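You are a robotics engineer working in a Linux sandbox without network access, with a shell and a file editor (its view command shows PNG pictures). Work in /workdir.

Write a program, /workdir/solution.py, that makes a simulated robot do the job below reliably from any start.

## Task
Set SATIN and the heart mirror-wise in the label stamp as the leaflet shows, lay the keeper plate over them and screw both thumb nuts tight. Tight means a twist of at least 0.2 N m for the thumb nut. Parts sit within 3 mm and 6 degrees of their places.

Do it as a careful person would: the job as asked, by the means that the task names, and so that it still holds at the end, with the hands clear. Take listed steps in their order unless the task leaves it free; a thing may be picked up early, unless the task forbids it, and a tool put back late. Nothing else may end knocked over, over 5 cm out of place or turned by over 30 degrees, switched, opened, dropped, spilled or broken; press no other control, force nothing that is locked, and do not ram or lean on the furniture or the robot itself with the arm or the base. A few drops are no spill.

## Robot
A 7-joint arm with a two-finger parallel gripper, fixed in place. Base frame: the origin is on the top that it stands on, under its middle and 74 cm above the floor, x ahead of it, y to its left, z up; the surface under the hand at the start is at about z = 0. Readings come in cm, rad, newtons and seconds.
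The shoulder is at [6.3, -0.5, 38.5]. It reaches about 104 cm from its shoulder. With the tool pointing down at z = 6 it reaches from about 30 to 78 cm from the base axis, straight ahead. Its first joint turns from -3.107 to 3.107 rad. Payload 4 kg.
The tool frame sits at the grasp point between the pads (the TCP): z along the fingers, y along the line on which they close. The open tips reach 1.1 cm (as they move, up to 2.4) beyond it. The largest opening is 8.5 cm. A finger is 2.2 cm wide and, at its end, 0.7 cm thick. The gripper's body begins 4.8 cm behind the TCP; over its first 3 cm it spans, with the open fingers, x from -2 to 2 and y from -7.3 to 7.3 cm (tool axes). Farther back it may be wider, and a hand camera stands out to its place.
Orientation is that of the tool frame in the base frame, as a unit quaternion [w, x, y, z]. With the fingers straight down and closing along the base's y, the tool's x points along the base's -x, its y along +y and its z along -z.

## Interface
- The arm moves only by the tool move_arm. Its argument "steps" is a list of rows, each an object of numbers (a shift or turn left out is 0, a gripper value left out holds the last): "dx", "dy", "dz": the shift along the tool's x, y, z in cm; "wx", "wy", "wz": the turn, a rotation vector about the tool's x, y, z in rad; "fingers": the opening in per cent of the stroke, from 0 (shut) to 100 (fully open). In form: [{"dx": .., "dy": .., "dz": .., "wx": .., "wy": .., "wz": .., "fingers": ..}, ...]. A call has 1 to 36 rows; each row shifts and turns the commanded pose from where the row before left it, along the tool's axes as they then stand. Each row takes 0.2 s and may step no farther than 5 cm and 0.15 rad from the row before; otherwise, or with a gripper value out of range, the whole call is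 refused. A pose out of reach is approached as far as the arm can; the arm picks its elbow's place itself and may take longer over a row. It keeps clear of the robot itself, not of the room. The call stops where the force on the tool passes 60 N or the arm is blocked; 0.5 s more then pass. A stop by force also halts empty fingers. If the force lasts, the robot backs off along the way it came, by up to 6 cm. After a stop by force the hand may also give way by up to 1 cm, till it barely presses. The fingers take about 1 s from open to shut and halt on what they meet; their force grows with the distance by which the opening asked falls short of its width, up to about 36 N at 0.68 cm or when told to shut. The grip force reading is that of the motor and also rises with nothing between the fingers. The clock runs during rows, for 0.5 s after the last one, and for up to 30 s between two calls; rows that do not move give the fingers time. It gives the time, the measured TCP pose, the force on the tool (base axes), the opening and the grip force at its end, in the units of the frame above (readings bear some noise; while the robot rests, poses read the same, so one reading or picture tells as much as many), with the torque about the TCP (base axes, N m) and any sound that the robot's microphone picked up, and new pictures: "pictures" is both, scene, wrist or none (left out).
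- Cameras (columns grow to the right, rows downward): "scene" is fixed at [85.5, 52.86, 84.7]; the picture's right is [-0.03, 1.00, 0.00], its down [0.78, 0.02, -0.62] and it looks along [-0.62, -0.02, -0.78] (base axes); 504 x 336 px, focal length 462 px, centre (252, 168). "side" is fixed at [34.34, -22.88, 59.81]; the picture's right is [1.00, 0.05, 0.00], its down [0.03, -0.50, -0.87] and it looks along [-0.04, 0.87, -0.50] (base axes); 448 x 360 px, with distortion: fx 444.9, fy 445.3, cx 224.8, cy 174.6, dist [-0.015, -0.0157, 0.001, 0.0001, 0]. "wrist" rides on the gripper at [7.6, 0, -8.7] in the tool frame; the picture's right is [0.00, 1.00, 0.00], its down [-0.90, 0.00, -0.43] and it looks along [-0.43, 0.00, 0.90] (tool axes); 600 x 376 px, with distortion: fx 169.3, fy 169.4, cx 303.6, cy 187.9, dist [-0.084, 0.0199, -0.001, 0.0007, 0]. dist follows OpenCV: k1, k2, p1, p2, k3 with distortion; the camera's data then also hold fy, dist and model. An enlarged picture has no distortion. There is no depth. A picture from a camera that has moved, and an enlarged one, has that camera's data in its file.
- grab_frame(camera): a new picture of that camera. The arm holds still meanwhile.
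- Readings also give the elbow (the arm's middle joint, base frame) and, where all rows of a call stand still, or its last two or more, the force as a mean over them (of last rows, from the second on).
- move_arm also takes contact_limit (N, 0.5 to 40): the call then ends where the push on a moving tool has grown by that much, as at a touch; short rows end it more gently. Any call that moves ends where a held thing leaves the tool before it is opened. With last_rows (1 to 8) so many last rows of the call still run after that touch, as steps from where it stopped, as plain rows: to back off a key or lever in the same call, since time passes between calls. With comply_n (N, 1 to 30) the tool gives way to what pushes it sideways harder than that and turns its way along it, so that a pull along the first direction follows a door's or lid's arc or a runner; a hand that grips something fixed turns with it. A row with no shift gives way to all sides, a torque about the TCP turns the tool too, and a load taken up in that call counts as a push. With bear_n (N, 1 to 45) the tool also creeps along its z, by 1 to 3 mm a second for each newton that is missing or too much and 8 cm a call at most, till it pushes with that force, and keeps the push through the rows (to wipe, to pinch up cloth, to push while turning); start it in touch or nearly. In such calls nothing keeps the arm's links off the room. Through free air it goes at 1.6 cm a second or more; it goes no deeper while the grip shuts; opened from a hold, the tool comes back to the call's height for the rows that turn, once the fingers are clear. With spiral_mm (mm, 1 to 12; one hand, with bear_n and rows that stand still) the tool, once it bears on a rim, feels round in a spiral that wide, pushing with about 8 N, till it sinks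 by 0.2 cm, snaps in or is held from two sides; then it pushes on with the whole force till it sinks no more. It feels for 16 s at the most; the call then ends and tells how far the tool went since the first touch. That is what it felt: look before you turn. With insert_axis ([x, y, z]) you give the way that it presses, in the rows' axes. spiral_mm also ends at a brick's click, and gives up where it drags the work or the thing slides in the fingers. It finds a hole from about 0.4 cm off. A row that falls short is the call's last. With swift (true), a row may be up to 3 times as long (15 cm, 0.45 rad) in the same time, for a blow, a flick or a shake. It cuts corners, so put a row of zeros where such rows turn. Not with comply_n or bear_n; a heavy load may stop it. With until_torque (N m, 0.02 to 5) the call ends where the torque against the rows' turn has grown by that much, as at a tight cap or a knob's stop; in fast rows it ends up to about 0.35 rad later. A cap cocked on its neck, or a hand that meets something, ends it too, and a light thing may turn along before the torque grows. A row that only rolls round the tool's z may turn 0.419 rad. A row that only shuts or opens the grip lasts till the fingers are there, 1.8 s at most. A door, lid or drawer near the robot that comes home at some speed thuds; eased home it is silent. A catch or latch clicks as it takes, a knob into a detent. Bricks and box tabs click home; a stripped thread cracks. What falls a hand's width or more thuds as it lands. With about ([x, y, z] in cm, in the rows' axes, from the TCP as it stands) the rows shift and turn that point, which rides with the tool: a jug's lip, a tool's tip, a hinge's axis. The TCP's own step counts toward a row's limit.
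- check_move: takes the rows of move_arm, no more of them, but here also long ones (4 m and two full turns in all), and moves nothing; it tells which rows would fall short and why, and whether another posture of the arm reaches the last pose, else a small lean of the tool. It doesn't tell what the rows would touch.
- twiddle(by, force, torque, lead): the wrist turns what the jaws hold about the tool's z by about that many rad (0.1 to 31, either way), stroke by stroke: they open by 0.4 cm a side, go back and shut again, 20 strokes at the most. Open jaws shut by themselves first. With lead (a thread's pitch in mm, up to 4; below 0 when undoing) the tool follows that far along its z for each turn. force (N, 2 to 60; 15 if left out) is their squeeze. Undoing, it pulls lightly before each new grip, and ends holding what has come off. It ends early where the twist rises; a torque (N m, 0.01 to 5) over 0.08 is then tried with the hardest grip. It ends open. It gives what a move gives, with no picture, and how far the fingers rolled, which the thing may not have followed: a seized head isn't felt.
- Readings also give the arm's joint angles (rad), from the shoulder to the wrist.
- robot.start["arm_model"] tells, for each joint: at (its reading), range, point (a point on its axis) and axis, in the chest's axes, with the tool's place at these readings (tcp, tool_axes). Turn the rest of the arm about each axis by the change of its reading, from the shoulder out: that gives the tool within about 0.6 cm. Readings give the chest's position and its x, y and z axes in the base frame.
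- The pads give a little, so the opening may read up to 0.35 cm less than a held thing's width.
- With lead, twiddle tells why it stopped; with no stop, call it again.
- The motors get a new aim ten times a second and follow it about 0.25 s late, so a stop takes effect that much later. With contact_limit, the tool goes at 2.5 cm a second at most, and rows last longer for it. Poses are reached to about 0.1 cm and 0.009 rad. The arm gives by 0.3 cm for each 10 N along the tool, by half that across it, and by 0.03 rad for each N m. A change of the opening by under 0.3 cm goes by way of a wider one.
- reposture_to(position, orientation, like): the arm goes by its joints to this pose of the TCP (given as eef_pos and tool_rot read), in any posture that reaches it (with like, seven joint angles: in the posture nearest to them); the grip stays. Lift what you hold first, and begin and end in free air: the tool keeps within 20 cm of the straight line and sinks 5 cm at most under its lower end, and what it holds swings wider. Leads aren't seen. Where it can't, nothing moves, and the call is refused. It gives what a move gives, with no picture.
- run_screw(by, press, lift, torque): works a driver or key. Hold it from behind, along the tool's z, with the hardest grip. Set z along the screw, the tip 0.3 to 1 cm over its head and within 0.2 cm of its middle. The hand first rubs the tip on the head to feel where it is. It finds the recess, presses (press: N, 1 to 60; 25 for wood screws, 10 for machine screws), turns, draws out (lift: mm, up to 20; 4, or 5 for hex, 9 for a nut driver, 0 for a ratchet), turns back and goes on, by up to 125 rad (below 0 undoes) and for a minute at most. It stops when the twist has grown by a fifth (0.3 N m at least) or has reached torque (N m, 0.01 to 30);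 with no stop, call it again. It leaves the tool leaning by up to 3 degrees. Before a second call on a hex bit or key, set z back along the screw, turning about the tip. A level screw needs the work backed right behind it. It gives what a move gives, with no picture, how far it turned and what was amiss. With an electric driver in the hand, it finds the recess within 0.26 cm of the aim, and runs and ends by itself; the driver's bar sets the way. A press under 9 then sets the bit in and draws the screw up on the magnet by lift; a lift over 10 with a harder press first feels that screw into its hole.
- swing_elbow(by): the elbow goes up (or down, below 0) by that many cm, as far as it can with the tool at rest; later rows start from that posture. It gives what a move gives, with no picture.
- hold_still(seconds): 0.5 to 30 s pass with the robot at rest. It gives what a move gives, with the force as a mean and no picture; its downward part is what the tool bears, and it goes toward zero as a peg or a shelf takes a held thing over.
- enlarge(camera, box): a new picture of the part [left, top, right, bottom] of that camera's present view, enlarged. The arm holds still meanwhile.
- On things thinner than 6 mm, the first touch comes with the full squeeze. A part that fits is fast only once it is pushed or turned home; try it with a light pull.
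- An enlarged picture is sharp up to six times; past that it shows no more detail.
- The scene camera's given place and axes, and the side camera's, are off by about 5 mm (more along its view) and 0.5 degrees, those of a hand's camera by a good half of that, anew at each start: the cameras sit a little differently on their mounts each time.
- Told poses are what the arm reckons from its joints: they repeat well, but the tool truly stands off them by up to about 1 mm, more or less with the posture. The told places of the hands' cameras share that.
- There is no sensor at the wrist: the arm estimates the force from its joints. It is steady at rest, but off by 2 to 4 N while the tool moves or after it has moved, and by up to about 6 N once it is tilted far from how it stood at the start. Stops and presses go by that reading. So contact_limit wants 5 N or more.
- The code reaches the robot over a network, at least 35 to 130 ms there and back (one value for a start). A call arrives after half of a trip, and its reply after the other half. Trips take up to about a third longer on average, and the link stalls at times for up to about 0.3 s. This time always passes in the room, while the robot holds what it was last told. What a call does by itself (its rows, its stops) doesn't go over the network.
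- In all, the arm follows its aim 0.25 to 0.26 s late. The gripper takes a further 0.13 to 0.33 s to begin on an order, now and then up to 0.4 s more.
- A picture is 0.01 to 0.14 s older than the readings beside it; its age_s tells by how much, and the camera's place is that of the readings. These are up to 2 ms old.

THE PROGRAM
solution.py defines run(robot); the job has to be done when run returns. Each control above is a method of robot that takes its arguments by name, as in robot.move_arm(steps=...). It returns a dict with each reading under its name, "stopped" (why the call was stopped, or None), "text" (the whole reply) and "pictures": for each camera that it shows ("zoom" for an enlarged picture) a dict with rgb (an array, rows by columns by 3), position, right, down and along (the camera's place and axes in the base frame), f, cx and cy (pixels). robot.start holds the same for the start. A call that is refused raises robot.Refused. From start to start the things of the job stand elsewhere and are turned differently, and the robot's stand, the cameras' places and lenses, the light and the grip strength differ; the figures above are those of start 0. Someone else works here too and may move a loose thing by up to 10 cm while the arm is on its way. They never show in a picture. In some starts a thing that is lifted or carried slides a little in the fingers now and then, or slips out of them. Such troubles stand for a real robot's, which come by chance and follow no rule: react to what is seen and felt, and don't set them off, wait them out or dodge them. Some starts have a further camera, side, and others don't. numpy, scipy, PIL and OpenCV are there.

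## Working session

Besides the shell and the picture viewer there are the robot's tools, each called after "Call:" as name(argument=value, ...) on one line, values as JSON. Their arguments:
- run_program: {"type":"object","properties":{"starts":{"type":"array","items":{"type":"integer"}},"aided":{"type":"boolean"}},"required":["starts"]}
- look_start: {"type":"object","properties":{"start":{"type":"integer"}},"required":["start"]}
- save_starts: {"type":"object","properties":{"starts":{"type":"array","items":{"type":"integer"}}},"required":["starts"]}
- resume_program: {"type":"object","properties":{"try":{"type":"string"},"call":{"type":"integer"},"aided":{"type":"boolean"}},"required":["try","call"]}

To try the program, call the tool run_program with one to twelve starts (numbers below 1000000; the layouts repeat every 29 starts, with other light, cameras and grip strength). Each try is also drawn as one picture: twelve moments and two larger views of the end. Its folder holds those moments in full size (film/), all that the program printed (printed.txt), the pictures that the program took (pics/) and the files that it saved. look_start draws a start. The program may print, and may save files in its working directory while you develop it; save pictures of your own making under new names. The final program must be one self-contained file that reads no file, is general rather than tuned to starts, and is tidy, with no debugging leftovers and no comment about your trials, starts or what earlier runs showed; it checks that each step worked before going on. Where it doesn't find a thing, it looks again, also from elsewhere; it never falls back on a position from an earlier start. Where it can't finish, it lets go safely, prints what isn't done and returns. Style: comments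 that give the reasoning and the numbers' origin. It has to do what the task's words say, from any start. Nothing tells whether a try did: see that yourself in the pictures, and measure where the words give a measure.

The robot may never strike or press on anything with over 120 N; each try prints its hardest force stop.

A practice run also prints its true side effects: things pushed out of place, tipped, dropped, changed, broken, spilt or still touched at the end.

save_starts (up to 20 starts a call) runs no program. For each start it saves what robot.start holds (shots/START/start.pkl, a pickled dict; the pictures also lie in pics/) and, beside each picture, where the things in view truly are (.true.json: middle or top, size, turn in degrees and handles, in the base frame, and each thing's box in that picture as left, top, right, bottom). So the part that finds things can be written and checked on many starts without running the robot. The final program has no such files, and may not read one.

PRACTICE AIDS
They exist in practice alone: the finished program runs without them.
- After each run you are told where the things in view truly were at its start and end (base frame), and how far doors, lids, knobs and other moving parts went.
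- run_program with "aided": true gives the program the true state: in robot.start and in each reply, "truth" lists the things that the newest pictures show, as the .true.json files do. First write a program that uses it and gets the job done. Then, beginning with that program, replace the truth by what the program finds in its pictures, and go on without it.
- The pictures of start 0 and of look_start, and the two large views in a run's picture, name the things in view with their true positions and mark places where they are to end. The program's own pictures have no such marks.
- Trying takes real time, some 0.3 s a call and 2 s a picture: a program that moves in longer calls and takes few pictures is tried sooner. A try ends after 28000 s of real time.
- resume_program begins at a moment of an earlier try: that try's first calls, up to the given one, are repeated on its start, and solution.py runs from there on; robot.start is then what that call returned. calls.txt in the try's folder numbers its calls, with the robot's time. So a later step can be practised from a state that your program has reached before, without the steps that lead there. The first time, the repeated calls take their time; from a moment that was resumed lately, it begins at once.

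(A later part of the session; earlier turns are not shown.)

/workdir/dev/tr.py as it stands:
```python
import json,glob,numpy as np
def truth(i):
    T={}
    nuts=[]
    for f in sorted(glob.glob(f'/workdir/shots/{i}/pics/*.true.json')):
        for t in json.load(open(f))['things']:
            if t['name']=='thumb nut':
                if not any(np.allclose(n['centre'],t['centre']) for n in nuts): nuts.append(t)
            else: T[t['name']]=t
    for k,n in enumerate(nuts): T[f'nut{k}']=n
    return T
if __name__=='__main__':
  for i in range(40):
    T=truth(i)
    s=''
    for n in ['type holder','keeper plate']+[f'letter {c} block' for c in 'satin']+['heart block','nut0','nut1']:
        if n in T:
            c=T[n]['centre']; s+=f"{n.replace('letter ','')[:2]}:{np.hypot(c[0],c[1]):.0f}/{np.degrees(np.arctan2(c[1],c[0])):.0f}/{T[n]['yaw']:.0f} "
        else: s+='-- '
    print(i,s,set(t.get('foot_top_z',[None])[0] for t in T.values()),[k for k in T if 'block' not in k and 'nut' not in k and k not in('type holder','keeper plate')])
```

```bash
cd /workdir && cat src/h_search.py src/i_grips.py
```

```text
# ---------------------------------------------------------------- searching for the parts

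WANTED = {HOLDER: 1, KEEPER: 1, BLOCK: len(WORD), NUT: 2}
BORNE_OUT = 0.55   # true fits have a support of 0.7 and more, false ones under 0.45


class Search:
    """Finds the board and the parts, and finds a part again when it isn't where it was."""

    def __init__(self, bench):
        self.bench, self.arm = bench, bench.arm
        self.calibrated = False

    def find_board(self):
        bench, arm = self.bench, self.arm
        views = [View(picture, told_camera(picture), moved_boxes(arm.tool, hand_screens(arm.width)))
                 for name, picture in arm.robot.start["pictures"].items() if name != "side"]
        board, mark = find_board(views)
        for bearing in (0.0, 0.8, -0.8, 1.6):
            if mark > 0.35:
                break
            bench.go(arm.cartesian(bearing, 40, 45, 0, -0.5, 0))
            views.append(bench.picture())
            board, mark = find_board(views)
        if mark < 0.3:
            raise Stuck("the kit's board is nowhere to be seen")
        bench.board = board

    def tiles(self, places):
        """Pictures from above of the areas round these points of the board."""
        views = [self.bench.look(apply(self.bench.board, (x, y, 0)), 17, 34) for x, y in places]
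        return [view for view in views if view is not None]

    def missing(self, kind):
        return WANTED[kind] - sum(part.sure for part in self.bench.of(kind))

    def survey(self):
        """Looks over the board, then round it and from the side, until all parts are known."""
        bench = self.bench
        rounds = ([(-27, -3), (-27, -21), (0, -21), (0, -3), (27, -3), (27, -21)],
                  [(40, -12), (14, -12), (14, -32), (-14, -32), (-14, -12), (-40, -12), (-36, 14), (36, 14)],
                  [(-45, -30), (-25, -45), (0, -45), (25, -45), (45, -30), (50, 5), (-50, 5)])
        for places in rounds:
            views = self.tiles(places)
            if not bench.parts:
                bench.board = fit_board(bench.board, views)
            self.collect(views)
            if not any(self.missing(kind) for kind in WANTED):
                return
        lacking = [f"{self.missing(kind)} {kind.name}" for kind in WANTED if self.missing(kind)]
        raise Stuck("could not find " + ", ".join(lacking))

    def collect(self, views):
        """Takes a close look at whatever in these pictures may be a missing part."""
        bench = self.bench
        for view in views:
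            view.screens += leaflet_boxes(bench.board)  # it shows pictures of the parts
        for kind in WANTED:
            if not views or not self.missing(kind):
                continue
            if kind is BLOCK:
                guesses = spot_blocks(views, bench.board)
            elif kind is NUT:
                guesses = spot_nuts(views, bench.board)
            else:
                guesses = spot_plates(kind, views, bench.board)
            looks = 0
            for _, guess in guesses:
                known = [solid for part in bench.parts if part.sure for solid in part.solids]
                if not self.missing(kind) or looks > self.missing(kind) + 6:
                    break
                if distance_to(known, apply(guess, kind.middle)[None])[0] > 0.9:
                    looks += 1
                    self.note(self.examine(kind, guess))

    def note(self, found):
        """Enters a part in the bench's list, as a new one or as one that had gone astray."""
        bench = self.bench
        if found is None:
            return None
        same = [part for part in bench.of(found.kind) if part.seat is None]
        # The same letter or the same place settles it; else it is the nearest of the lost ones.
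        match = [part for part in same if found.glyph and part.glyph == found.glyph]
        match = match or [part for part in same if part.sure and np.linalg.norm(part.middle - found.middle) < 1.2]
        match = match or [part for part in same if not part.sure and not (found.glyph and part.glyph)]
        if match:
            part = min(match, key=lambda part: gap(part.pose, found.pose))
            part.pose, part.glyph, part.sure = found.pose, found.glyph, True
        elif len(bench.of(found.kind)) < WANTED[found.kind]:
            part = found
            bench.parts.append(part)
        else:
            return None
        if part.kind is HOLDER:
            bench.place_holder(part.pose)
        if part.kind is KEEPER and not bench.rests and part.pose[2, 3] > BOARD_TOP + REST_HEIGHT:
            bench.rests = [(part.pose @ shift(x, 0, -KEEPER_THICK - REST_HEIGHT / 2), vec(0.55, 3.8, REST_HEIGHT / 2))
                           for x in (-5.2, 5.2)]
        return part

    def examine(self, kind, guess):
        """The part of that kind that a close look finds near the guessed pose, or None."""
        T, glyph = None, None
        if kind is BLOCK:
            T, glyph = self.examine_block(apply(guess, kind.middle))
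        elif kind is HOLDER:
            T = self.examine_holder(guess)
        else:
            radius, distance = (3.5, 19) if kind is NUT else (10.5, 23)
            view = self.bench.look(apply(guess, kind.middle), radius, distance)
            if view is not None:
                T, mark = fit_level(kind, guess, view, 1.5)
                T = T if mark > BORNE_OUT else None
        if T is None:
            return None
        part = Part(kind, T)
        part.glyph = glyph
        return part

    def examine_block(self, point):
        bench = self.bench
        view = bench.look(point, 4, 19)
        if view is None or brass_patch(view, point) is None:
            return None, None
        floors = [BOARD_TOP] if on_board(bench.board, point, 3) else [BOARD_TOP, 0.0]
        T, glyph, mark = fit_upright_block(view, point, floors)
        if mark > BORNE_OUT:
            return T, glyph
        # It doesn't stand on its foot, so its attitude takes views from more sides.
        hull = brass_patch(view, point)
        point = view.on_plane((hull.min(0) + hull.max(0)) / 2, point[2] - 0.5)[0]
        sides = [Z + 0.7 * rot(Z * a) @ self.arm.outward(point) for a in (-2.0, 2.0)]
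        views = [view] + [v for v in (bench.look(point, 5.5, 20, side) for side in sides) if v is not None]
        T, mark = fit_tumbled(BLOCK, views, point, [], lambda T: True) if len(views) > 1 else (None, 0)
        if mark < BORNE_OUT:
            return None, None
        if not on_board(bench.board, point, 3):
            tops = clutter_near(point, views, bench.board, moved_boxes(T, BLOCK.solids))
            bench.clutter = [box((x, y, z / 2), (0.2, 0.2, z / 2)) for x, y, z in tops[::3]]
        glyph, read, match = read_glyph(T, view) if T[2, 2] > 0.98 else (None, T, 0)
        return (read, glyph) if match > 0.7 else (T, None)

    def examine_holder(self, guess):
        """Views of both long sides tell which is the front. The first time, they and a view
        along the holder also tell where the camera truly sits on the hand."""
        bench, arm = self.bench, self.arm
        toward = guess[:3, 0] * np.sign(-guess[:3, 0] @ arm.outward(guess[:3, 3]))
        views, seen = [], []
        for side in (guess[:3, 1], -guess[:3, 1], toward)[:2 if self.calibrated else 3]:
            view = bench.look(guess[:3, 3], 9, 22, Z + 0.5 * side)
            if view is None:
                continue
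            rises = (0,) if self.calibrated else (-0.6, -0.2, 0.2, 0.6, 1.0)
            T, mark = fit_level(HOLDER, guess, view, 2.0, spread=TIPPED, rises=rises)
            if mark > BORNE_OUT - 0.1:
                views.append(view)
                seen.append(fit(HOLDER.shape, T, [view], LOOSE, (0.1, 0.06, 0.05)))
            elif not views:
                return None
        if len(views) < 2:
            return None
        tilted = not on_board(bench.board, apply(seen[0], HOLDER.hull)).all()
        mount, T = calibrate(arm.mount, views, seen, tilted)
        if not self.calibrated:
            arm.mount, self.calibrated = mount, True
        for view in views:
            view.camera = view.tool @ mount
        contrasts = [[print_contrast(option, view) for view in views] for option in (T, T @ HALF_TURN)]
        # Plain steel gives about 1 and the print about 3; a side that wasn't seen counts as between.
        front, back = (max([c for c in side if c is not None], default=1.7) for side in contrasts)
        return T if front >= back else T @ HALF_TURN

    def locate(self, part):
        """Makes sure of where a loose part is: there, else nearby, else anywhere."""
        bench = self.bench
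        part.sure = False
        self.note(self.examine(part.kind, part.pose))
        if not part.sure:
            x, y, _ = apply(inv(bench.board), part.middle)
            self.collect(self.tiles([(x, min(y, 3))]))
        if not part.sure:
            self.survey()


# ---------------------------------------------------------------- choosing grips

STAND_OFF = 6.5   # from this far back the camera sees a part whole, between the open fingers
EASY_RANGE = (36.0, 60.0)   # distances from the first axis at which the hand can take any roll and lean


class Grip:
    """A way to hold a part. In the part's frame: the line on which the pads close, the way the
    fingers point, and the point midway between their tips."""

    def __init__(self, closing, approach, tips, width, cost=0.0):
        self.closing, self.width, self.cost = closing, width, cost
        self.tool = pose(np.c_[np.cross(closing, approach), closing, approach], tips - tip_reach(width) * approach)


class Plan:
    """A grip, how to take it, and the pose to which the part then goes."""

    def __init__(self, grip, askew, opening, cost):
        self.grip, self.askew, self.opening, self.cost = grip, askew, opening, cost
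        self.target = None

    def tool_at(self, part):
        """A hand that comes askew turns the part into line as it closes."""
        about = pose(p=part.middle)
        return about @ turn(Z * self.askew) @ inv(about) @ part.pose @ self.grip.tool


def leaning_grips(kind, leans):
    """Grips round the middle of a part, with the hand leaning about the line of closing."""
    if kind is BLOCK:
        lines, anchors, depths = [(Y, BLOCK_DEPTH), (X, BLOCK_WIDTH)], [Z * SHOULDER / 2], (0.6, 0.25, -0.1, -0.45)
    elif kind is NUT:
        lines = [(rot(Z * a) @ Y, 2 * NUT_RADIUS) for a in np.arange(6) * np.pi / 6]
        anchors, depths = [Z * 1.0], (0.6, 0.25, -0.1)
    elif kind is KEEPER:
        lines, anchors, depths = [(Y, 2 * KEEPER_HALF[1])], [Z * -KEEPER_THICK / 2], (0.8, 0.45, 0.12, -0.15)
    else:
        lines, depths = [(Y, 2 * BASE_HALF[1])], (0.35, 0.0)
        anchors = [vec(x, 0, -BASE_THICK / 2) for x in (0, -1.5, 1.5)]
    grips = []
    for (line, width), side, lean, anchor in itertools.product(lines, (1, -1), leans, anchors):
        approach = rot(line * lean) @ -Z
        for rank, depth in enumerate(depths):
            cost = 0.12 * rank ** 2 + 0.5 * abs(anchor[0])
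            grips.append(Grip(side * line, approach, anchor + depth * approach, width, cost))
    return grips


def seating_options(part, seat):
    """Pairs of a grip and the seats that the part may take with it."""
    if part.kind is KEEPER:
        return [(grip, [seat, seat @ HALF_TURN]) for grip in leaning_grips(KEEPER, np.arange(-6, 7) * 0.12)]
    if part.kind is NUT:
        # The fingertips stay 0.2 cm over the glyphs when the nut is down.
        turns = [turn(Z * a) for a in np.arange(12) * np.pi / 6]
        return [(Grip(T[:3, 1], -Z, Z * 0.75, 2 * NUT_RADIUS), [seat @ T for T in turns]) for T in turns]
    # The fingertips stay 0.2 cm over the rails. A finger is wider than a block, so it is set
    # off to the side where the row is still empty.
    ways = [np.eye(4), HALF_TURN] if part.glyph in SAME_UPSIDE_DOWN else [np.eye(4)]
    return [(Grip(side * Y, -Z, apply(way, (-0.55, 0, RAIL_TOP + 0.23)), BLOCK_DEPTH), [seat @ way])
            for way in ways for side in (1, -1)]


class Planner:
    """Chooses grips that the arm reaches and that keep the hand clear of everything else."""

    def __init__(self, bench):
        self.bench, self.arm = bench, bench.arm

    def picking(self, part, grip, askew, others):
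        """The plan for taking this grip, or None."""
        bench, arm = self.bench, self.arm
        plan = Plan(grip, askew, None, grip.cost + 6 * askew ** 2 + (askew != 0))
        T = plan.tool_at(part)
        way = [T @ shift(z=-back) for back in (0, 0.7, 1.5, 2.5, 4, STAND_OFF)]
        if T[2, 2] > -0.4 or not all(arm.reaches(P) for P in (T, way[-1], shift(z=5) @ T)):
            return None
        if bench.room([T], grip.width, others) < 0.1:
            return None
        for spare, cost in ((1.4 + 3 * abs(askew), 0.0), (0.7 + 2.5 * abs(askew), 0.3)):
            plan.opening = min(grip.width + spare, FULL_OPENING)
            room = bench.room(way, plan.opening, others + part.solids)
            if room > 0.1:
                plan.cost += cost + arm.strain(T) + 2 * max(0.3 - room, 0)
                return plan
        return None

    def placing(self, grip, target, others):
        """The cost of setting a part down at a pose with this grip; infinite if it can't be."""
        bench, arm = self.bench, self.arm
        T = target @ grip.tool
        way = [T, shift(z=1.5) @ T, shift(z=3) @ T, shift(z=5.5) @ T]
        if T[2, 2] > -0.4 or not (arm.reaches(T) and arm.reaches(way[-1])):
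            return np.inf
        clear = all(bench.room(way, width, others) > 0.08 for width in (grip.width, min(grip.width + 1, FULL_OPENING)))
        return arm.strain(T) if clear else np.inf

    def cheapest(self, part, options, askews=(0.0,)):
        """The best plan among pairs of a grip and a function that lists its targets with their costs."""
        others = self.bench.furniture() + self.bench.solids(without=[part])
        plans = [(self.picking(part, grip, askew, others), targets) for grip, targets in options for askew in askews]
        best, best_cost = None, np.inf
        for plan, targets in sorted((item for item in plans if item[0]), key=lambda item: item[0].cost):
            if plan.cost >= best_cost:
                break
            for extra, target in targets(plan.grip):
                if plan.cost + extra + self.arm.strain(target @ plan.grip.tool) < best_cost:
                    cost = plan.cost + extra + self.placing(plan.grip, target, others)
                    if cost < best_cost:
                        best, best_cost, plan.target = plan, cost, target
        return best

    def to_seat(self, part, seat):
        """A plan that takes the part straight to its seat in the holder, or None."""
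        holder = self.bench.holder.pose
        return self.cheapest(part, [(grip, lambda _, seats=seats: [(0, holder @ seat) for seat in seats])
                                    for grip, seats in seating_options(part, seat)]) if part.upright else None

    def free_spots(self, part):
        """A few places on the board, in easy reach and with room all round, near the part first."""
        bench = self.bench
        size = np.linalg.norm(part.kind.hull[:, :2], axis=1).max()
        grid = np.mgrid[-36:37:1.5, -29:LEAFLET_FOOT - 5 - size:1.5].reshape(2, -1).T
        spots = apply(bench.board, np.c_[grid, np.zeros(len(grid))])
        spots = spots[on_board(bench.board, spots, size + 2)]
        room = distance_to(bench.solids(without=[part]) + bench.rests, spots + Z) - size
        radius = self.arm.radius(spots)
        marks = (np.minimum(room, 6) - 0.02 * np.linalg.norm(spots - part.middle, axis=1)
                 - 0.5 * np.abs(radius - np.clip(radius, *EASY_RANGE)))
        chosen = []
        for i in np.argsort(-marks):
            if len(chosen) < 3 and room[i] > 0.8 and all(np.linalg.norm(spots[i] - spot) > 8 for spot in chosen):
                chosen.append(spots[i])
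        return chosen

    def resting_targets(self, part, grip, spots):
        """Poses at which a part held by this grip can be left at the spots, with their costs.
        Up to 0.35 rad from upright a block or nut drops onto its foot (it tips at 0.53). One that
        can't be stood up in one go is laid on its side, where the next grip is easier."""
        tilts = [(0.0, 0.0)]
        if part.kind in (BLOCK, NUT):
            tilts += [(side * tilt, cost) for side in (1, -1) for tilt, cost in ((0.18, 0.5), (0.35, 1.5), (np.pi / 2, 6))]
        targets = []
        for (tilt, cost), (rank, spot) in itertools.product(tilts, enumerate(spots)):
            attitude = rot(grip.closing * tilt)
            tool = attitude @ grip.tool[:3, :3]
            if tool[2, 2] > -0.4:
                continue
            for yaw in np.arange(12) * np.pi / 6:
                R = rot(Z * yaw) @ attitude
                x, y, _ = spot - R @ part.kind.middle
                targets.append((cost + 0.3 * rank, pose(R, (x, y, BOARD_TOP - (part.kind.hull @ R[2]).min()))))
        return targets

    def to_free_spot(self, part):
        """A plan that takes the part to where it can be gripped anew, or None."""
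        spots = self.free_spots(part)
        leans = np.arange(-6, 7) * 0.175 if part.upright else np.arange(-18, 18) * 0.175
        options = [(grip, lambda grip: self.resting_targets(part, grip, spots))
                   for grip in leaning_grips(part.kind, leans)]
        return self.cheapest(part, options) or self.cheapest(part, options, (-0.45, -0.22, 0.22, 0.45))

    def workable(self, T, margin):
        """Whether a holder at this pose lies on the board with both studs where the hand, pointing
        straight down, reaches them and can turn all the way round without meeting the leaflet."""
        board = self.bench.board
        studs = apply(T, [(-STUD_X, 0, 0), (STUD_X, 0, 0)])
        radius = self.arm.radius(studs)
        return (on_board(board, apply(T, HOLDER.hull[:8]), margin - 1.2).all()
                and radius.min() > 28 + margin and radius.max() < 70 - margin
                and apply(inv(board), studs)[:, 1].max() < LEAFLET_FOOT - 4.5 - margin)

    def to_workplace(self):
        """A plan that moves the holder as little as it takes to make it workable, or None."""
        bench, holder = self.bench, self.bench.holder
        others = bench.solids(without=[holder]) + bench.rests
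        grid = np.mgrid[-9:9.1:1.0, -3.5:3.6:1.75].reshape(2, -1).T
        footprint = np.c_[grid, np.zeros(len(grid))]
        moves = sorted(itertools.product(range(-24, 25), range(-24, 25), np.arange(-4, 5) * 0.2),
                       key=lambda m: np.hypot(m[0], m[1]) + 8 * abs(m[2]))
        targets = []
        for dx, dy, spin in moves:
            T = flat(*(holder.pose[:2, 3] + (dx, dy)), BOARD_TOP + HOLDER.rest, yaw_of(holder.pose) + spin)
            if self.workable(T, 1.5) and distance_to(others, apply(T, footprint)).min() > 2.2:
                targets.append((0.05 * len(targets), T))
                if len(targets) == 12:
                    break
        grips = leaning_grips(HOLDER, np.arange(-4, 5) * 0.15)
        return self.cheapest(holder, [(grip, lambda _: targets) for grip in grips])
```

```bash
cd /workdir && cat src/j_job.py
```

```text
# ---------------------------------------------------------------- the job

KEEPER_SEAT = shift(z=SHOULDER + KEEPER_THICK)
NUT_SEATS = [shift(x, 0, SHOULDER + KEEPER_THICK) for x in (STUD_X, -STUD_X)]
THREAD_PITCH = 1.25   # mm
TIGHT = 0.35          # N m: the 0.2 asked for, with room for the torque reading's error


def block_seat(k):
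    """The k-th block's place, with the row pushed up to the slot's right end."""
    return shift(x=SLOT_HALF[0] - BLOCK_WIDTH * (k + 0.5) - 0.02)


class Job:
    def __init__(self, robot):
        self.arm = Arm(robot)
        self.bench = Bench(self.arm)
        self.search = Search(self.bench)
        self.planner = Planner(self.bench)

    # ---- taking up and putting down

    def confirm(self, part):
        """A last look at a part before the hand closes in; tells how far off it was."""
        bench = self.bench
        radius = {BLOCK: 2.8, NUT: 2.6}.get(part.kind, 8)
        view = bench.picture(part.middle, radius)
        spread = LEVEL if part.pose[2, 2] > 0.9995 else vec(0.2, 0.2, 0.2, 0.02, 0.02, 0.02)
        T, mark = fit_level(part.kind, part.pose, view, 1.0, bench.solids(without=[part]), spread)
        if mark < BORNE_OUT - 0.1:
            part.sure = False
            raise Mishap(f"the {part} is no longer where it was")
        moved, part.pose = gap(part.pose, T), T
        return moved

    def pick(self, part, plan):
        bench, arm = self.bench, self.arm
        bench.go(plan.tool_at(part) @ shift(z=-STAND_OFF), plan.opening)
        if self.confirm(part) > 0.5:
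            raise Mishap(f"the {part} has moved")
        T = plan.tool_at(part)
        arm.follow([T @ shift(z=-4)])
        touched = arm.feel_to(T) and gap(arm.tool, T) > 0.25
        if not touched:
            arm.settle(T, vec(0.1, 0.1, 0.1, 0.02, 0.02, 0.02), tries=2)
            arm.grip(0)
        # The pads give, so the opening reads up to 0.35 cm under the true width.
        if touched or not -0.4 < arm.width - plan.grip.width < 0.25:
            part.sure = False
            arm.grip(plan.opening)
            arm.follow([T @ shift(z=-STAND_OFF)])
            raise Mishap(f"the fingers {'met something on the way to' if touched else 'missed'} the {part}")
        # The pads have centred the part between them and turned it parallel to them.
        slid = (inv(arm.tool) @ T)[:3, 3] * (1, 0, 1)
        bench.held, bench.held_width, bench.in_hand = part, arm.width, pose(p=slid) @ inv(plan.grip.tool)
        self.grip = plan.grip
        arm.rise(1.5 if part.kind is HOLDER else 4.5)
        bench.check_hold()

    def check_grip(self, view):
        """Measures how the part lies in the hand. It can only slide and turn along the pads."""
        bench = self.bench
        shape, T = bench.held.kind.shape, view.tool @ bench.in_hand
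        line = np.abs(self.grip.closing)
        firm = np.r_[0.1 + 0.05 * line, 0.012 + 0.02 * line]
        loose = np.r_[0.5 - 0.35 * line, 0.012 + 0.15 * line]
        kept = fit(shape, snap(shape, T, view, 0.25), [view], firm, prior=T)
        slid = snap(shape, T, view, 1.0, [self.grip.closing * a for a in np.arange(-5, 6) * 0.07])
        slid = fit(shape, slid, [view], loose, (0.25, 0.2, 0.15, 0.1, 0.06, 0.04, 0.03))
        marks = support(shape, kept, [view]), support(shape, slid, [view]) - 0.07
        dbg('   in hand', bench.held, np.round(marks, 2), twist_between(T, kept), twist_between(T, slid))
        if max(marks) < 0.35:
            raise Mishap(f"the {bench.held} doesn't show in the fingers as it should")
        bench.held.pose = kept if marks[0] >= marks[1] else slid
        bench.in_hand = inv(view.tool) @ bench.held.pose
        view.load = bench.held.solids

    def let_go(self):
        bench, arm = self.bench, self.arm
        part, bench.held = bench.held, None
        arm.grip(min(self.grip.width + 1, FULL_OPENING))
        arm.rise(5.5)
        return part

    def put_down(self, target):
        """Lowers the held part onto the board and leaves it there."""
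        bench, arm = self.bench, self.arm
        part = bench.held
        bench.go(shift(z=1.5 if part.kind is HOLDER else 3) @ target @ inv(bench.in_hand))
        if part.kind is not HOLDER:
            self.check_grip(bench.picture(part.middle, 3 if part.kind is not KEEPER else 8))
        T = target @ inv(bench.in_hand)
        arm.follow([shift(z=1) @ T])
        arm.feel_to(shift(z=-0.25) @ T, 0.2)
        bench.check_hold()
        self.let_go()
        part.pose, part.sure = target, False

    def fetch(self, part, seat):
        """Gets the part into the hand with a grip that suits its seat, and returns the seat as
        that grip will take it. A part that is too far off, too near, hemmed in or lying down is
        first set upright on a free spot."""
        for _ in range(4):
            plan = self.planner.to_seat(part, seat)
            if plan:
                self.pick(part, plan)
                return inv(self.bench.holder.pose) @ plan.target
            self.bring_in(part)
        raise Stuck(f"found no grip with which the {part} can be built in")

    def bring_in(self, part):
        plan = self.planner.to_free_spot(part)
        if plan is None:
            raise Stuck(f"the {part} lies where the hand can't take it")
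        self.pick(part, plan)
        self.put_down(plan.target)
        self.search.locate(part)

    # ---- building in

    def built_in(self):
        return [solid for part in self.bench.parts if part.seat is not None for solid in part.solids]

    def sight(self, focus, radius):
        """Measures the held part and the holder from one camera pose, so that the errors of the
        camera and of the arm drop out of their relative pose."""
        bench, arm = self.bench, self.arm
        close = bench.picture(focus, radius)
        self.check_grip(close)
        screens = close.load + self.built_in()
        wide = bench.picture(0.6 * focus + 0.4 * bench.holder.pose[:3, 3], 8)
        T, mark = fit_level(HOLDER, bench.holder.pose, wide, 0.8, screens, vec(0.5, 0.5, 0.1, 0.005, 0.005, 0.1))
        if mark < BORNE_OUT - 0.1:
            bench.holder.sure = False
            raise Mishap("the holder is no longer where it was")
        T = fit(HOLDER.shape, T, [wide, close], vec(0.1, 0.1, 0.1, 0.003, 0.003, 0.01), (0.06, 0.04, 0.03), screens)
        dbg('   sight', round(mark, 2), twist_between(bench.holder.pose, T))
        bench.place_holder(T)

    def tool_for(self, seat, along=0.0, height=0.0):
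        return self.bench.holder.pose @ shift(along, 0, height) @ seat @ inv(self.bench.in_hand)

    def offset_from(self, seat):
        """Where the held part is, seen from its seat, in the holder's axes."""
        return (inv(self.bench.holder.pose) @ self.arm.tool @ self.bench.in_hand)[:3, 3] - seat[:3, 3]

    def line_up(self, seat, along, heights, radius):
        """Brings the held part over its seat, looking anew from each height."""
        bench, arm = self.bench, self.arm
        bench.go(self.tool_for(seat, along, heights[0]))
        for height in heights:
            if height != heights[0]:
                arm.follow([self.tool_for(seat, along, self.offset_from(seat)[2])])
                if arm.feel_to(self.tool_for(seat, along, height)):
                    raise Mishap(f"the {bench.held} met something on its way down")
                bench.check_hold()
            self.sight(bench.held.middle - 0.5 * Z, radius)

    def set_block(self, k):
        bench, arm = self.bench, self.arm
        block = self.block(WORD[k])
        seat = self.fetch(block, block_seat(k))
        # It enters clear of its neighbour and then slides up to it; the last one has 0.2 cm of play.
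        along = -0.35 if k < len(WORD) - 1 else -0.1
        self.line_up(seat, -0.4, (STUD_TOP + 1.4, RAIL_TOP + 0.3), 3)
        arm.settle(self.tool_for(seat, along, RAIL_TOP + 0.2), vec(0.05, 0.025, 0.1, 0.02, 0.02, 0.012))
        dbg('   over', self.offset_from(seat), arm.force)
        touched = arm.feel_to(shift(z=-RAIL_TOP - 0.4) @ arm.aim, 0.15)
        dbg('   down', touched, self.offset_from(seat), arm.force)
        if self.offset_from(seat)[2] > 0.45:
            arm.feel_in(8, 2)
            dbg('   felt', self.offset_from(seat), arm.force, arm.reply['stopped'])
        bench.check_hold()
        floor = self.offset_from(seat)[2]
        if floor > 0.45:
            raise Mishap(f"the {block} doesn't go into the slot")
        if k < len(WORD) - 1:
            arm.follow([self.tool_for(seat, along, floor + 0.08)])
            arm.feel_to(self.tool_for(seat, 0.1, floor + 0.08), 0.1)
            dbg('   slid', self.offset_from(seat), arm.force)
        self.let_go()
        block.seat = seat
        bench.place_holder(bench.holder.pose)
        self.check_seated(block)

    def check_seated(self, part):
        bench = self.bench
        view = bench.picture(bench.holder.pose[:3, 3], 9)
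        T, mark = fit_level(HOLDER, bench.holder.pose, view, 0.8, self.built_in(), vec(0.5, 0.5, 0.1, 0.005, 0.005, 0.1))
        bench.place_holder(T)
        close = bench.picture(part.middle, 3) if part.kind is not KEEPER else view
        screens = bench.solids(without=[part, bench.holder]) + moved_boxes(T, HOLDER.shape.boxes[1:])
        found, shown = fit_level(part.kind, part.pose, close, 0.8, screens, vec(0.3, 0.3, 0.1, 0.03, 0.03, 0.1))
        dbg('   seated', part, round(mark, 2), round(shown, 2), twist_between(part.pose, found))

    def block(self, glyph):
        """The block with that glyph; blocks that lie down are stood up until it is among them."""
        for _ in range(3 * len(WORD)):
            blocks = self.bench.of(BLOCK)
            for block in blocks:
                if block.glyph == glyph:
                    return block
            unread = [block for block in blocks if block.glyph is None]
            if not unread:
                break
            self.bring_in(unread[0])
        raise Stuck(f"there is no {glyph} block")

    def lay_keeper(self):
        bench, arm = self.bench, self.arm
        keeper = bench.of(KEEPER)[0]
        seat = self.fetch(keeper, KEEPER_SEAT)
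        clear = STUD_TOP - SHOULDER
        self.line_up(seat, 0, (clear + 2.5, clear + 0.4), 8)
        arm.settle(self.tool_for(seat, 0, clear + 0.2), vec(0.04, 0.04, 0.1, 0.02, 0.02, 0.005))
        dbg('   over', self.offset_from(seat), arm.force)
        touched = arm.feel_to(shift(z=-clear - 0.3) @ arm.aim, 0.15)
        dbg('   down', touched, self.offset_from(seat), arm.force)
        for _ in range(2):
            if self.offset_from(seat)[2] > 0.4:
                arm.feel_in(8, 2)
                dbg('   felt', self.offset_from(seat), arm.force, arm.reply['stopped'])
        bench.check_hold()
        self.let_go()
        keeper.seat = seat
        bench.place_holder(bench.holder.pose)
        self.check_seated(keeper)

    def screw_on(self, i):
        bench, arm = self.bench, self.arm
        nut = [nut for nut in bench.of(NUT) if nut.seat is None][0]
        seat = self.fetch(nut, NUT_SEATS[i])
        clear = STUD_TOP - seat[2, 3]
        self.line_up(seat, 0, (clear + 2.5, clear + 0.4), 3)
        arm.settle(self.tool_for(seat, 0, clear + 0.2), vec(0.03, 0.03, 0.1, 0.02, 0.02, 0.1))
        dbg('   over', self.offset_from(seat), arm.force)
        touched = arm.feel_to(shift(z=-clear - 0.3) @ arm.aim, 0.15)
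        dbg('   down', touched, self.offset_from(seat), arm.force)
        bench.picture(bench.held.middle, 3)
        if i == 1:
            arm.feel_in(8, 2)
            dbg('   felt', self.offset_from(seat), arm.force, arm.reply['stopped'])
        for _ in range(5):
            reply = arm.robot.twiddle(by=25, torque=TIGHT, lead=THREAD_PITCH)
            arm.take(reply)
            dbg('   twiddle', self.offset_from(seat), reply['text'].replace(chr(10), '|'))
            bench.picture(apply(bench.holder.pose, seat[:3, 3]) + Z, 3)
            if reply['stopped']:
                break
        self.let_go()
        nut.seat = seat
        bench.place_holder(bench.holder.pose)
        self.check_seated(nut)

    def ready_holder(self):
        holder = self.bench.holder
        if self.planner.workable(holder.pose, 0) and holder.pose[2, 2] > np.cos(0.012):
            return
        plan = self.planner.to_workplace()
        if plan is None:
            raise Stuck("the holder can't be brought to where it can be worked on")
        self.pick(holder, plan)
        self.put_down(plan.target)
        self.search.locate(holder)

    # ---- the order of things

    def tidy_up(self):
        """After a mishap: empties the hand and finds what has gone astray."""
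        bench, arm = self.bench, self.arm
        if arm.tool[2, 3] < 12:
            arm.rise(5)
        if bench.held is not None:
            bench.check_hold()
        if bench.held is not None:
            part = bench.held
            others = bench.furniture() + bench.solids()
            targets = self.planner.resting_targets(part, self.grip, self.planner.free_spots(part))
            self.put_down(min(targets, key=lambda t: t[0] + self.planner.placing(self.grip, t[1], others))[1])
        arm.grip(FULL_OPENING)
        for part in bench.parts:
            if not part.sure:
                self.search.locate(part)

    def persist(self, step, *arguments):
        for attempt in range(7):
            try:
                if attempt:
                    self.tidy_up()
                return step(*arguments)
            except Mishap as mishap:
                print(f"Trying again: {mishap}.")
                trouble = mishap
        raise Stuck(str(trouble))

    def do(self):
        self.persist(self.search.find_board)
        self.persist(self.search.survey)
        self.persist(self.ready_holder)
        for k in range(len(WORD)):
            self.persist(self.set_block, k)
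        self.persist(self.lay_keeper)
        for i in range(2):
            self.persist(self.screw_on, i)


def run(robot):
    job = Job(robot)
    try:
        job.do()
    except Stuck as trouble:
        print(f"Not done: {trouble}.")
```

```bash
cd /workdir && cat dev/lib.py dev/sub.py dev/build.sh dev/t_tumble.py; ls runs/013_start15/pics | head -60; cat runs/013_start15/printed.txt
```

```text
import pickle,sys,glob,time
sys.path.insert(0,'/workdir/dev')
for _f in sorted(glob.glob('/workdir/src/*.py')): exec(compile(open(_f).read(),_f,'exec'))
np.set_printoptions(precision=3,suppress=True,linewidth=200)
def told(s):
    R=np.array([s['right'],s['down'],s['along']]).T;U,_,V=np.linalg.svd(R);return pose(U@V,s['position'])
def draw(shape,T,v,z=1.0,im=None,col=(0,0,255),screens=()):
    if im is None: im=cv2.resize(v.rgb[:,:,::-1],None,fx=z,fy=z,interpolation=cv2.INTER_CUBIC)
    if T is not None:
        for u in outline(shape,T,v,screens)[2]: cv2.circle(im,tuple(np.round((u+.5)*z-.5).astype(int)),1,col,-1)
    return im
def sheet(ims,cols,out='/workdir/dev/a.png',z=1):
    H=max(i.shape[0] for i in ims);W=max(i.shape[1] for i in ims);rows=(len(ims)+cols-1)//cols;c=np.zeros((rows*H,cols*W,3),np.uint8)
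    for k,i in enumerate(ims): c[k//cols*H:k//cols*H+i.shape[0],k%cols*W:k%cols*W+i.shape[1]]=i
    cv2.imwrite(out,cv2.resize(c,None,fx=z,fy=z,interpolation=cv2.INTER_AREA))
import re,json,os
from tr import truth
def load(run,mount=None,only=None,width=8.5):
    d=f'/workdir/runs/{run}';st=int(run.split('start')[1]);out=[]
    if mount is None:
        mount=pose(CAMERA_AXES,CAMERA_PLACE)
        for f in ('dbg.txt','printed.txt'):
            m=os.path.exists(f'{d}/{f}') and re.search(r'calibrate \[(.*?)\]',open(f'{d}/{f}').read())
            if m: mount=nudge(mount,np.array(m.group(1).split(),float));break
    L=json.load(open(d+'/pics.txt')) if os.path.exists(d+'/pics.txt') else None
    c=told_camera(json.load(open(d+'/pics/000_wrist.json')))
    e0=eval(re.search(r'eef_pos=(\[.*?\])',open(d+'/log.txt').readline()).group(1)) if L else pickle.load(open(f'/workdir/shots/{st}/start.pkl','rb'))['eef_pos']
    off=c[:3,3]-c[:3,:3]@CAMERA_AXES.T@CAMERA_PLACE-e0
    files=[f for f in glob.glob(d+'/pics/*_zoom.png')+glob.glob(d+'/pics/*_wrist.png') if not os.path.basename(f).startswith('000')]
    files.sort(key=lambda f:int(os.path.basename(f).split('_')[0]))
    calls=[int(l.split()[0]) for l in open(d+'/calls.txt') if 'enlarge' in l or 'grab_frame' in l]
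    for k,f in enumerate(files):
        if only is not None and calls[k] not in only: continue
        p=json.load(open(f[:-3]+'json'));p['rgb']=cv2.imread(f)[:,:,::-1]
        c=told_camera(p);R=c[:3,:3]@CAMERA_AXES.T;tool=pose(R,c[:3,3]-R@CAMERA_PLACE-off);w=width
        if L: w=L[k]['width'];tool[:3,3]=L[k]['eef']
        v=View(p,tool@mount,moved_boxes(tool,hand_screens(w)));v.tool=tool;v.i=calls[k];v.load=[];v.file=f
        v.truth=L[k]['truth'] if L else None;out.append(v)
    return out
def crop(v,P,rad,size=150,im=None):
    u=v.project(np.array(P,float))[0];h=rad*v.scale(np.array(P,float));k=size/(2*h)
    return cv2.warpAffine(v.rgb[:,:,::-1] if im is None else im,np.array([[k,0,size/2-k*u[0]],[0,k,size/2-k*u[1]]]),(size,size),flags=cv2.INTER_CUBIC)
def sub(f,a,b):
    f='/workdir/'+f;s=open(f).read(); assert s.count(a)==1,(f,s.count(a),a); open(f,'w').write(s.replace(a,b))
#!/bin/bash
# build.sh [extra files]: dev build with the harness; "final" builds the clean program
cd /workdir
if [ "$1" = final ]; then cat src/*.py > solution.py; else cat src/*.py "$@" dev/harness.py > solution.py; fi
python3 -m py_compile solution.py && wc -l solution.py
exec(open('/workdir/dev/lib.py').read())
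mounts=pickle.load(open('/tmp/mounts.pkl','rb'))
cases=[('010_start16',[138,140,142],(44.9,40,2)),('010_start16',[277,279,281],(48,30.9,2)),('010_start16',[299,301,303],(48,30.9,2)),('012_start7',[26,28,30],(46.7,18,2.7)),('012_start7',[91,93,95],(44.5,18.7,2.4)),('012_start7',[99,101,103],(44.5,18.7,2.4)),('011_start2',[178,180,182],(57.2,7.2,2))]
for st in (5,10,13,18,23):
    for n,t in truth(st).items():
        if 'block' in n and t['tilt']>3: cases.append((f'009_start{st}',None,t['centre'],t['tilt']))
ims=[];rng=np.random.default_rng(1)
for run,only,p,*tilt in cases:
    p=vec(*p);V=load(run,mounts.get(run),only=only or range(13,90))
    if only is None: V=[v for v in V if np.linalg.norm(v.on_plane((300,188),p[2])[0]-p)<3.5 and np.linalg.norm(v.eye-p)<24][:3]
    if len(V)<2: print(run,'no views');continue
    t0=time.time();T,m=fit_tumbled(BLOCK,V,p+rng.uniform(-.6,.6,3),[],lambda T:True)
    print(run,len(V),round(m,2),apply(T,BLOCK.middle)-p,'tilt',round(np.degrees(angle(T[:3,2],Z))),tilt,'low',round(apply(T,BLOCK.hull)[:,2].min(),2),round(time.time()-t0,1),'s')
    for v in (V+V)[:3]: ims.append(crop(v,p,3,200,draw(BLOCK.shape,T,v)))
sheet(ims,9)
000_scene.json
000_scene.png
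000_side.json
000_side.png
000_wrist.json
000_wrist.png
003_zoom.json
003_zoom.png
005_zoom.json
005_zoom.png
008_zoom.json
008_zoom.png
010_zoom.json
010_zoom.png
013_zoom.json
013_zoom.png
015_zoom.json
015_zoom.png
018_zoom.json
018_zoom.png
021_zoom.json
021_zoom.png
025_zoom.json
025_zoom.png
028_zoom.json
028_zoom.png
030_zoom.json
030_zoom.png
033_zoom.json
033_zoom.png
035_zoom.json
035_zoom.png
038_zoom.json
038_zoom.png
040_zoom.json
040_zoom.png
043_zoom.json
043_zoom.png
045_zoom.json
045_zoom.png
048_zoom.json
048_zoom.png
051_zoom.json
051_zoom.png
053_zoom.json
053_zoom.png
056_zoom.json
056_zoom.png
065_zoom.json
065_zoom.png
066_zoom.json
066_zoom.png
069_zoom.json
069_zoom.png
070_zoom.json
070_zoom.png
074_zoom.json
074_zoom.png
080_zoom.json
080_zoom.png
```

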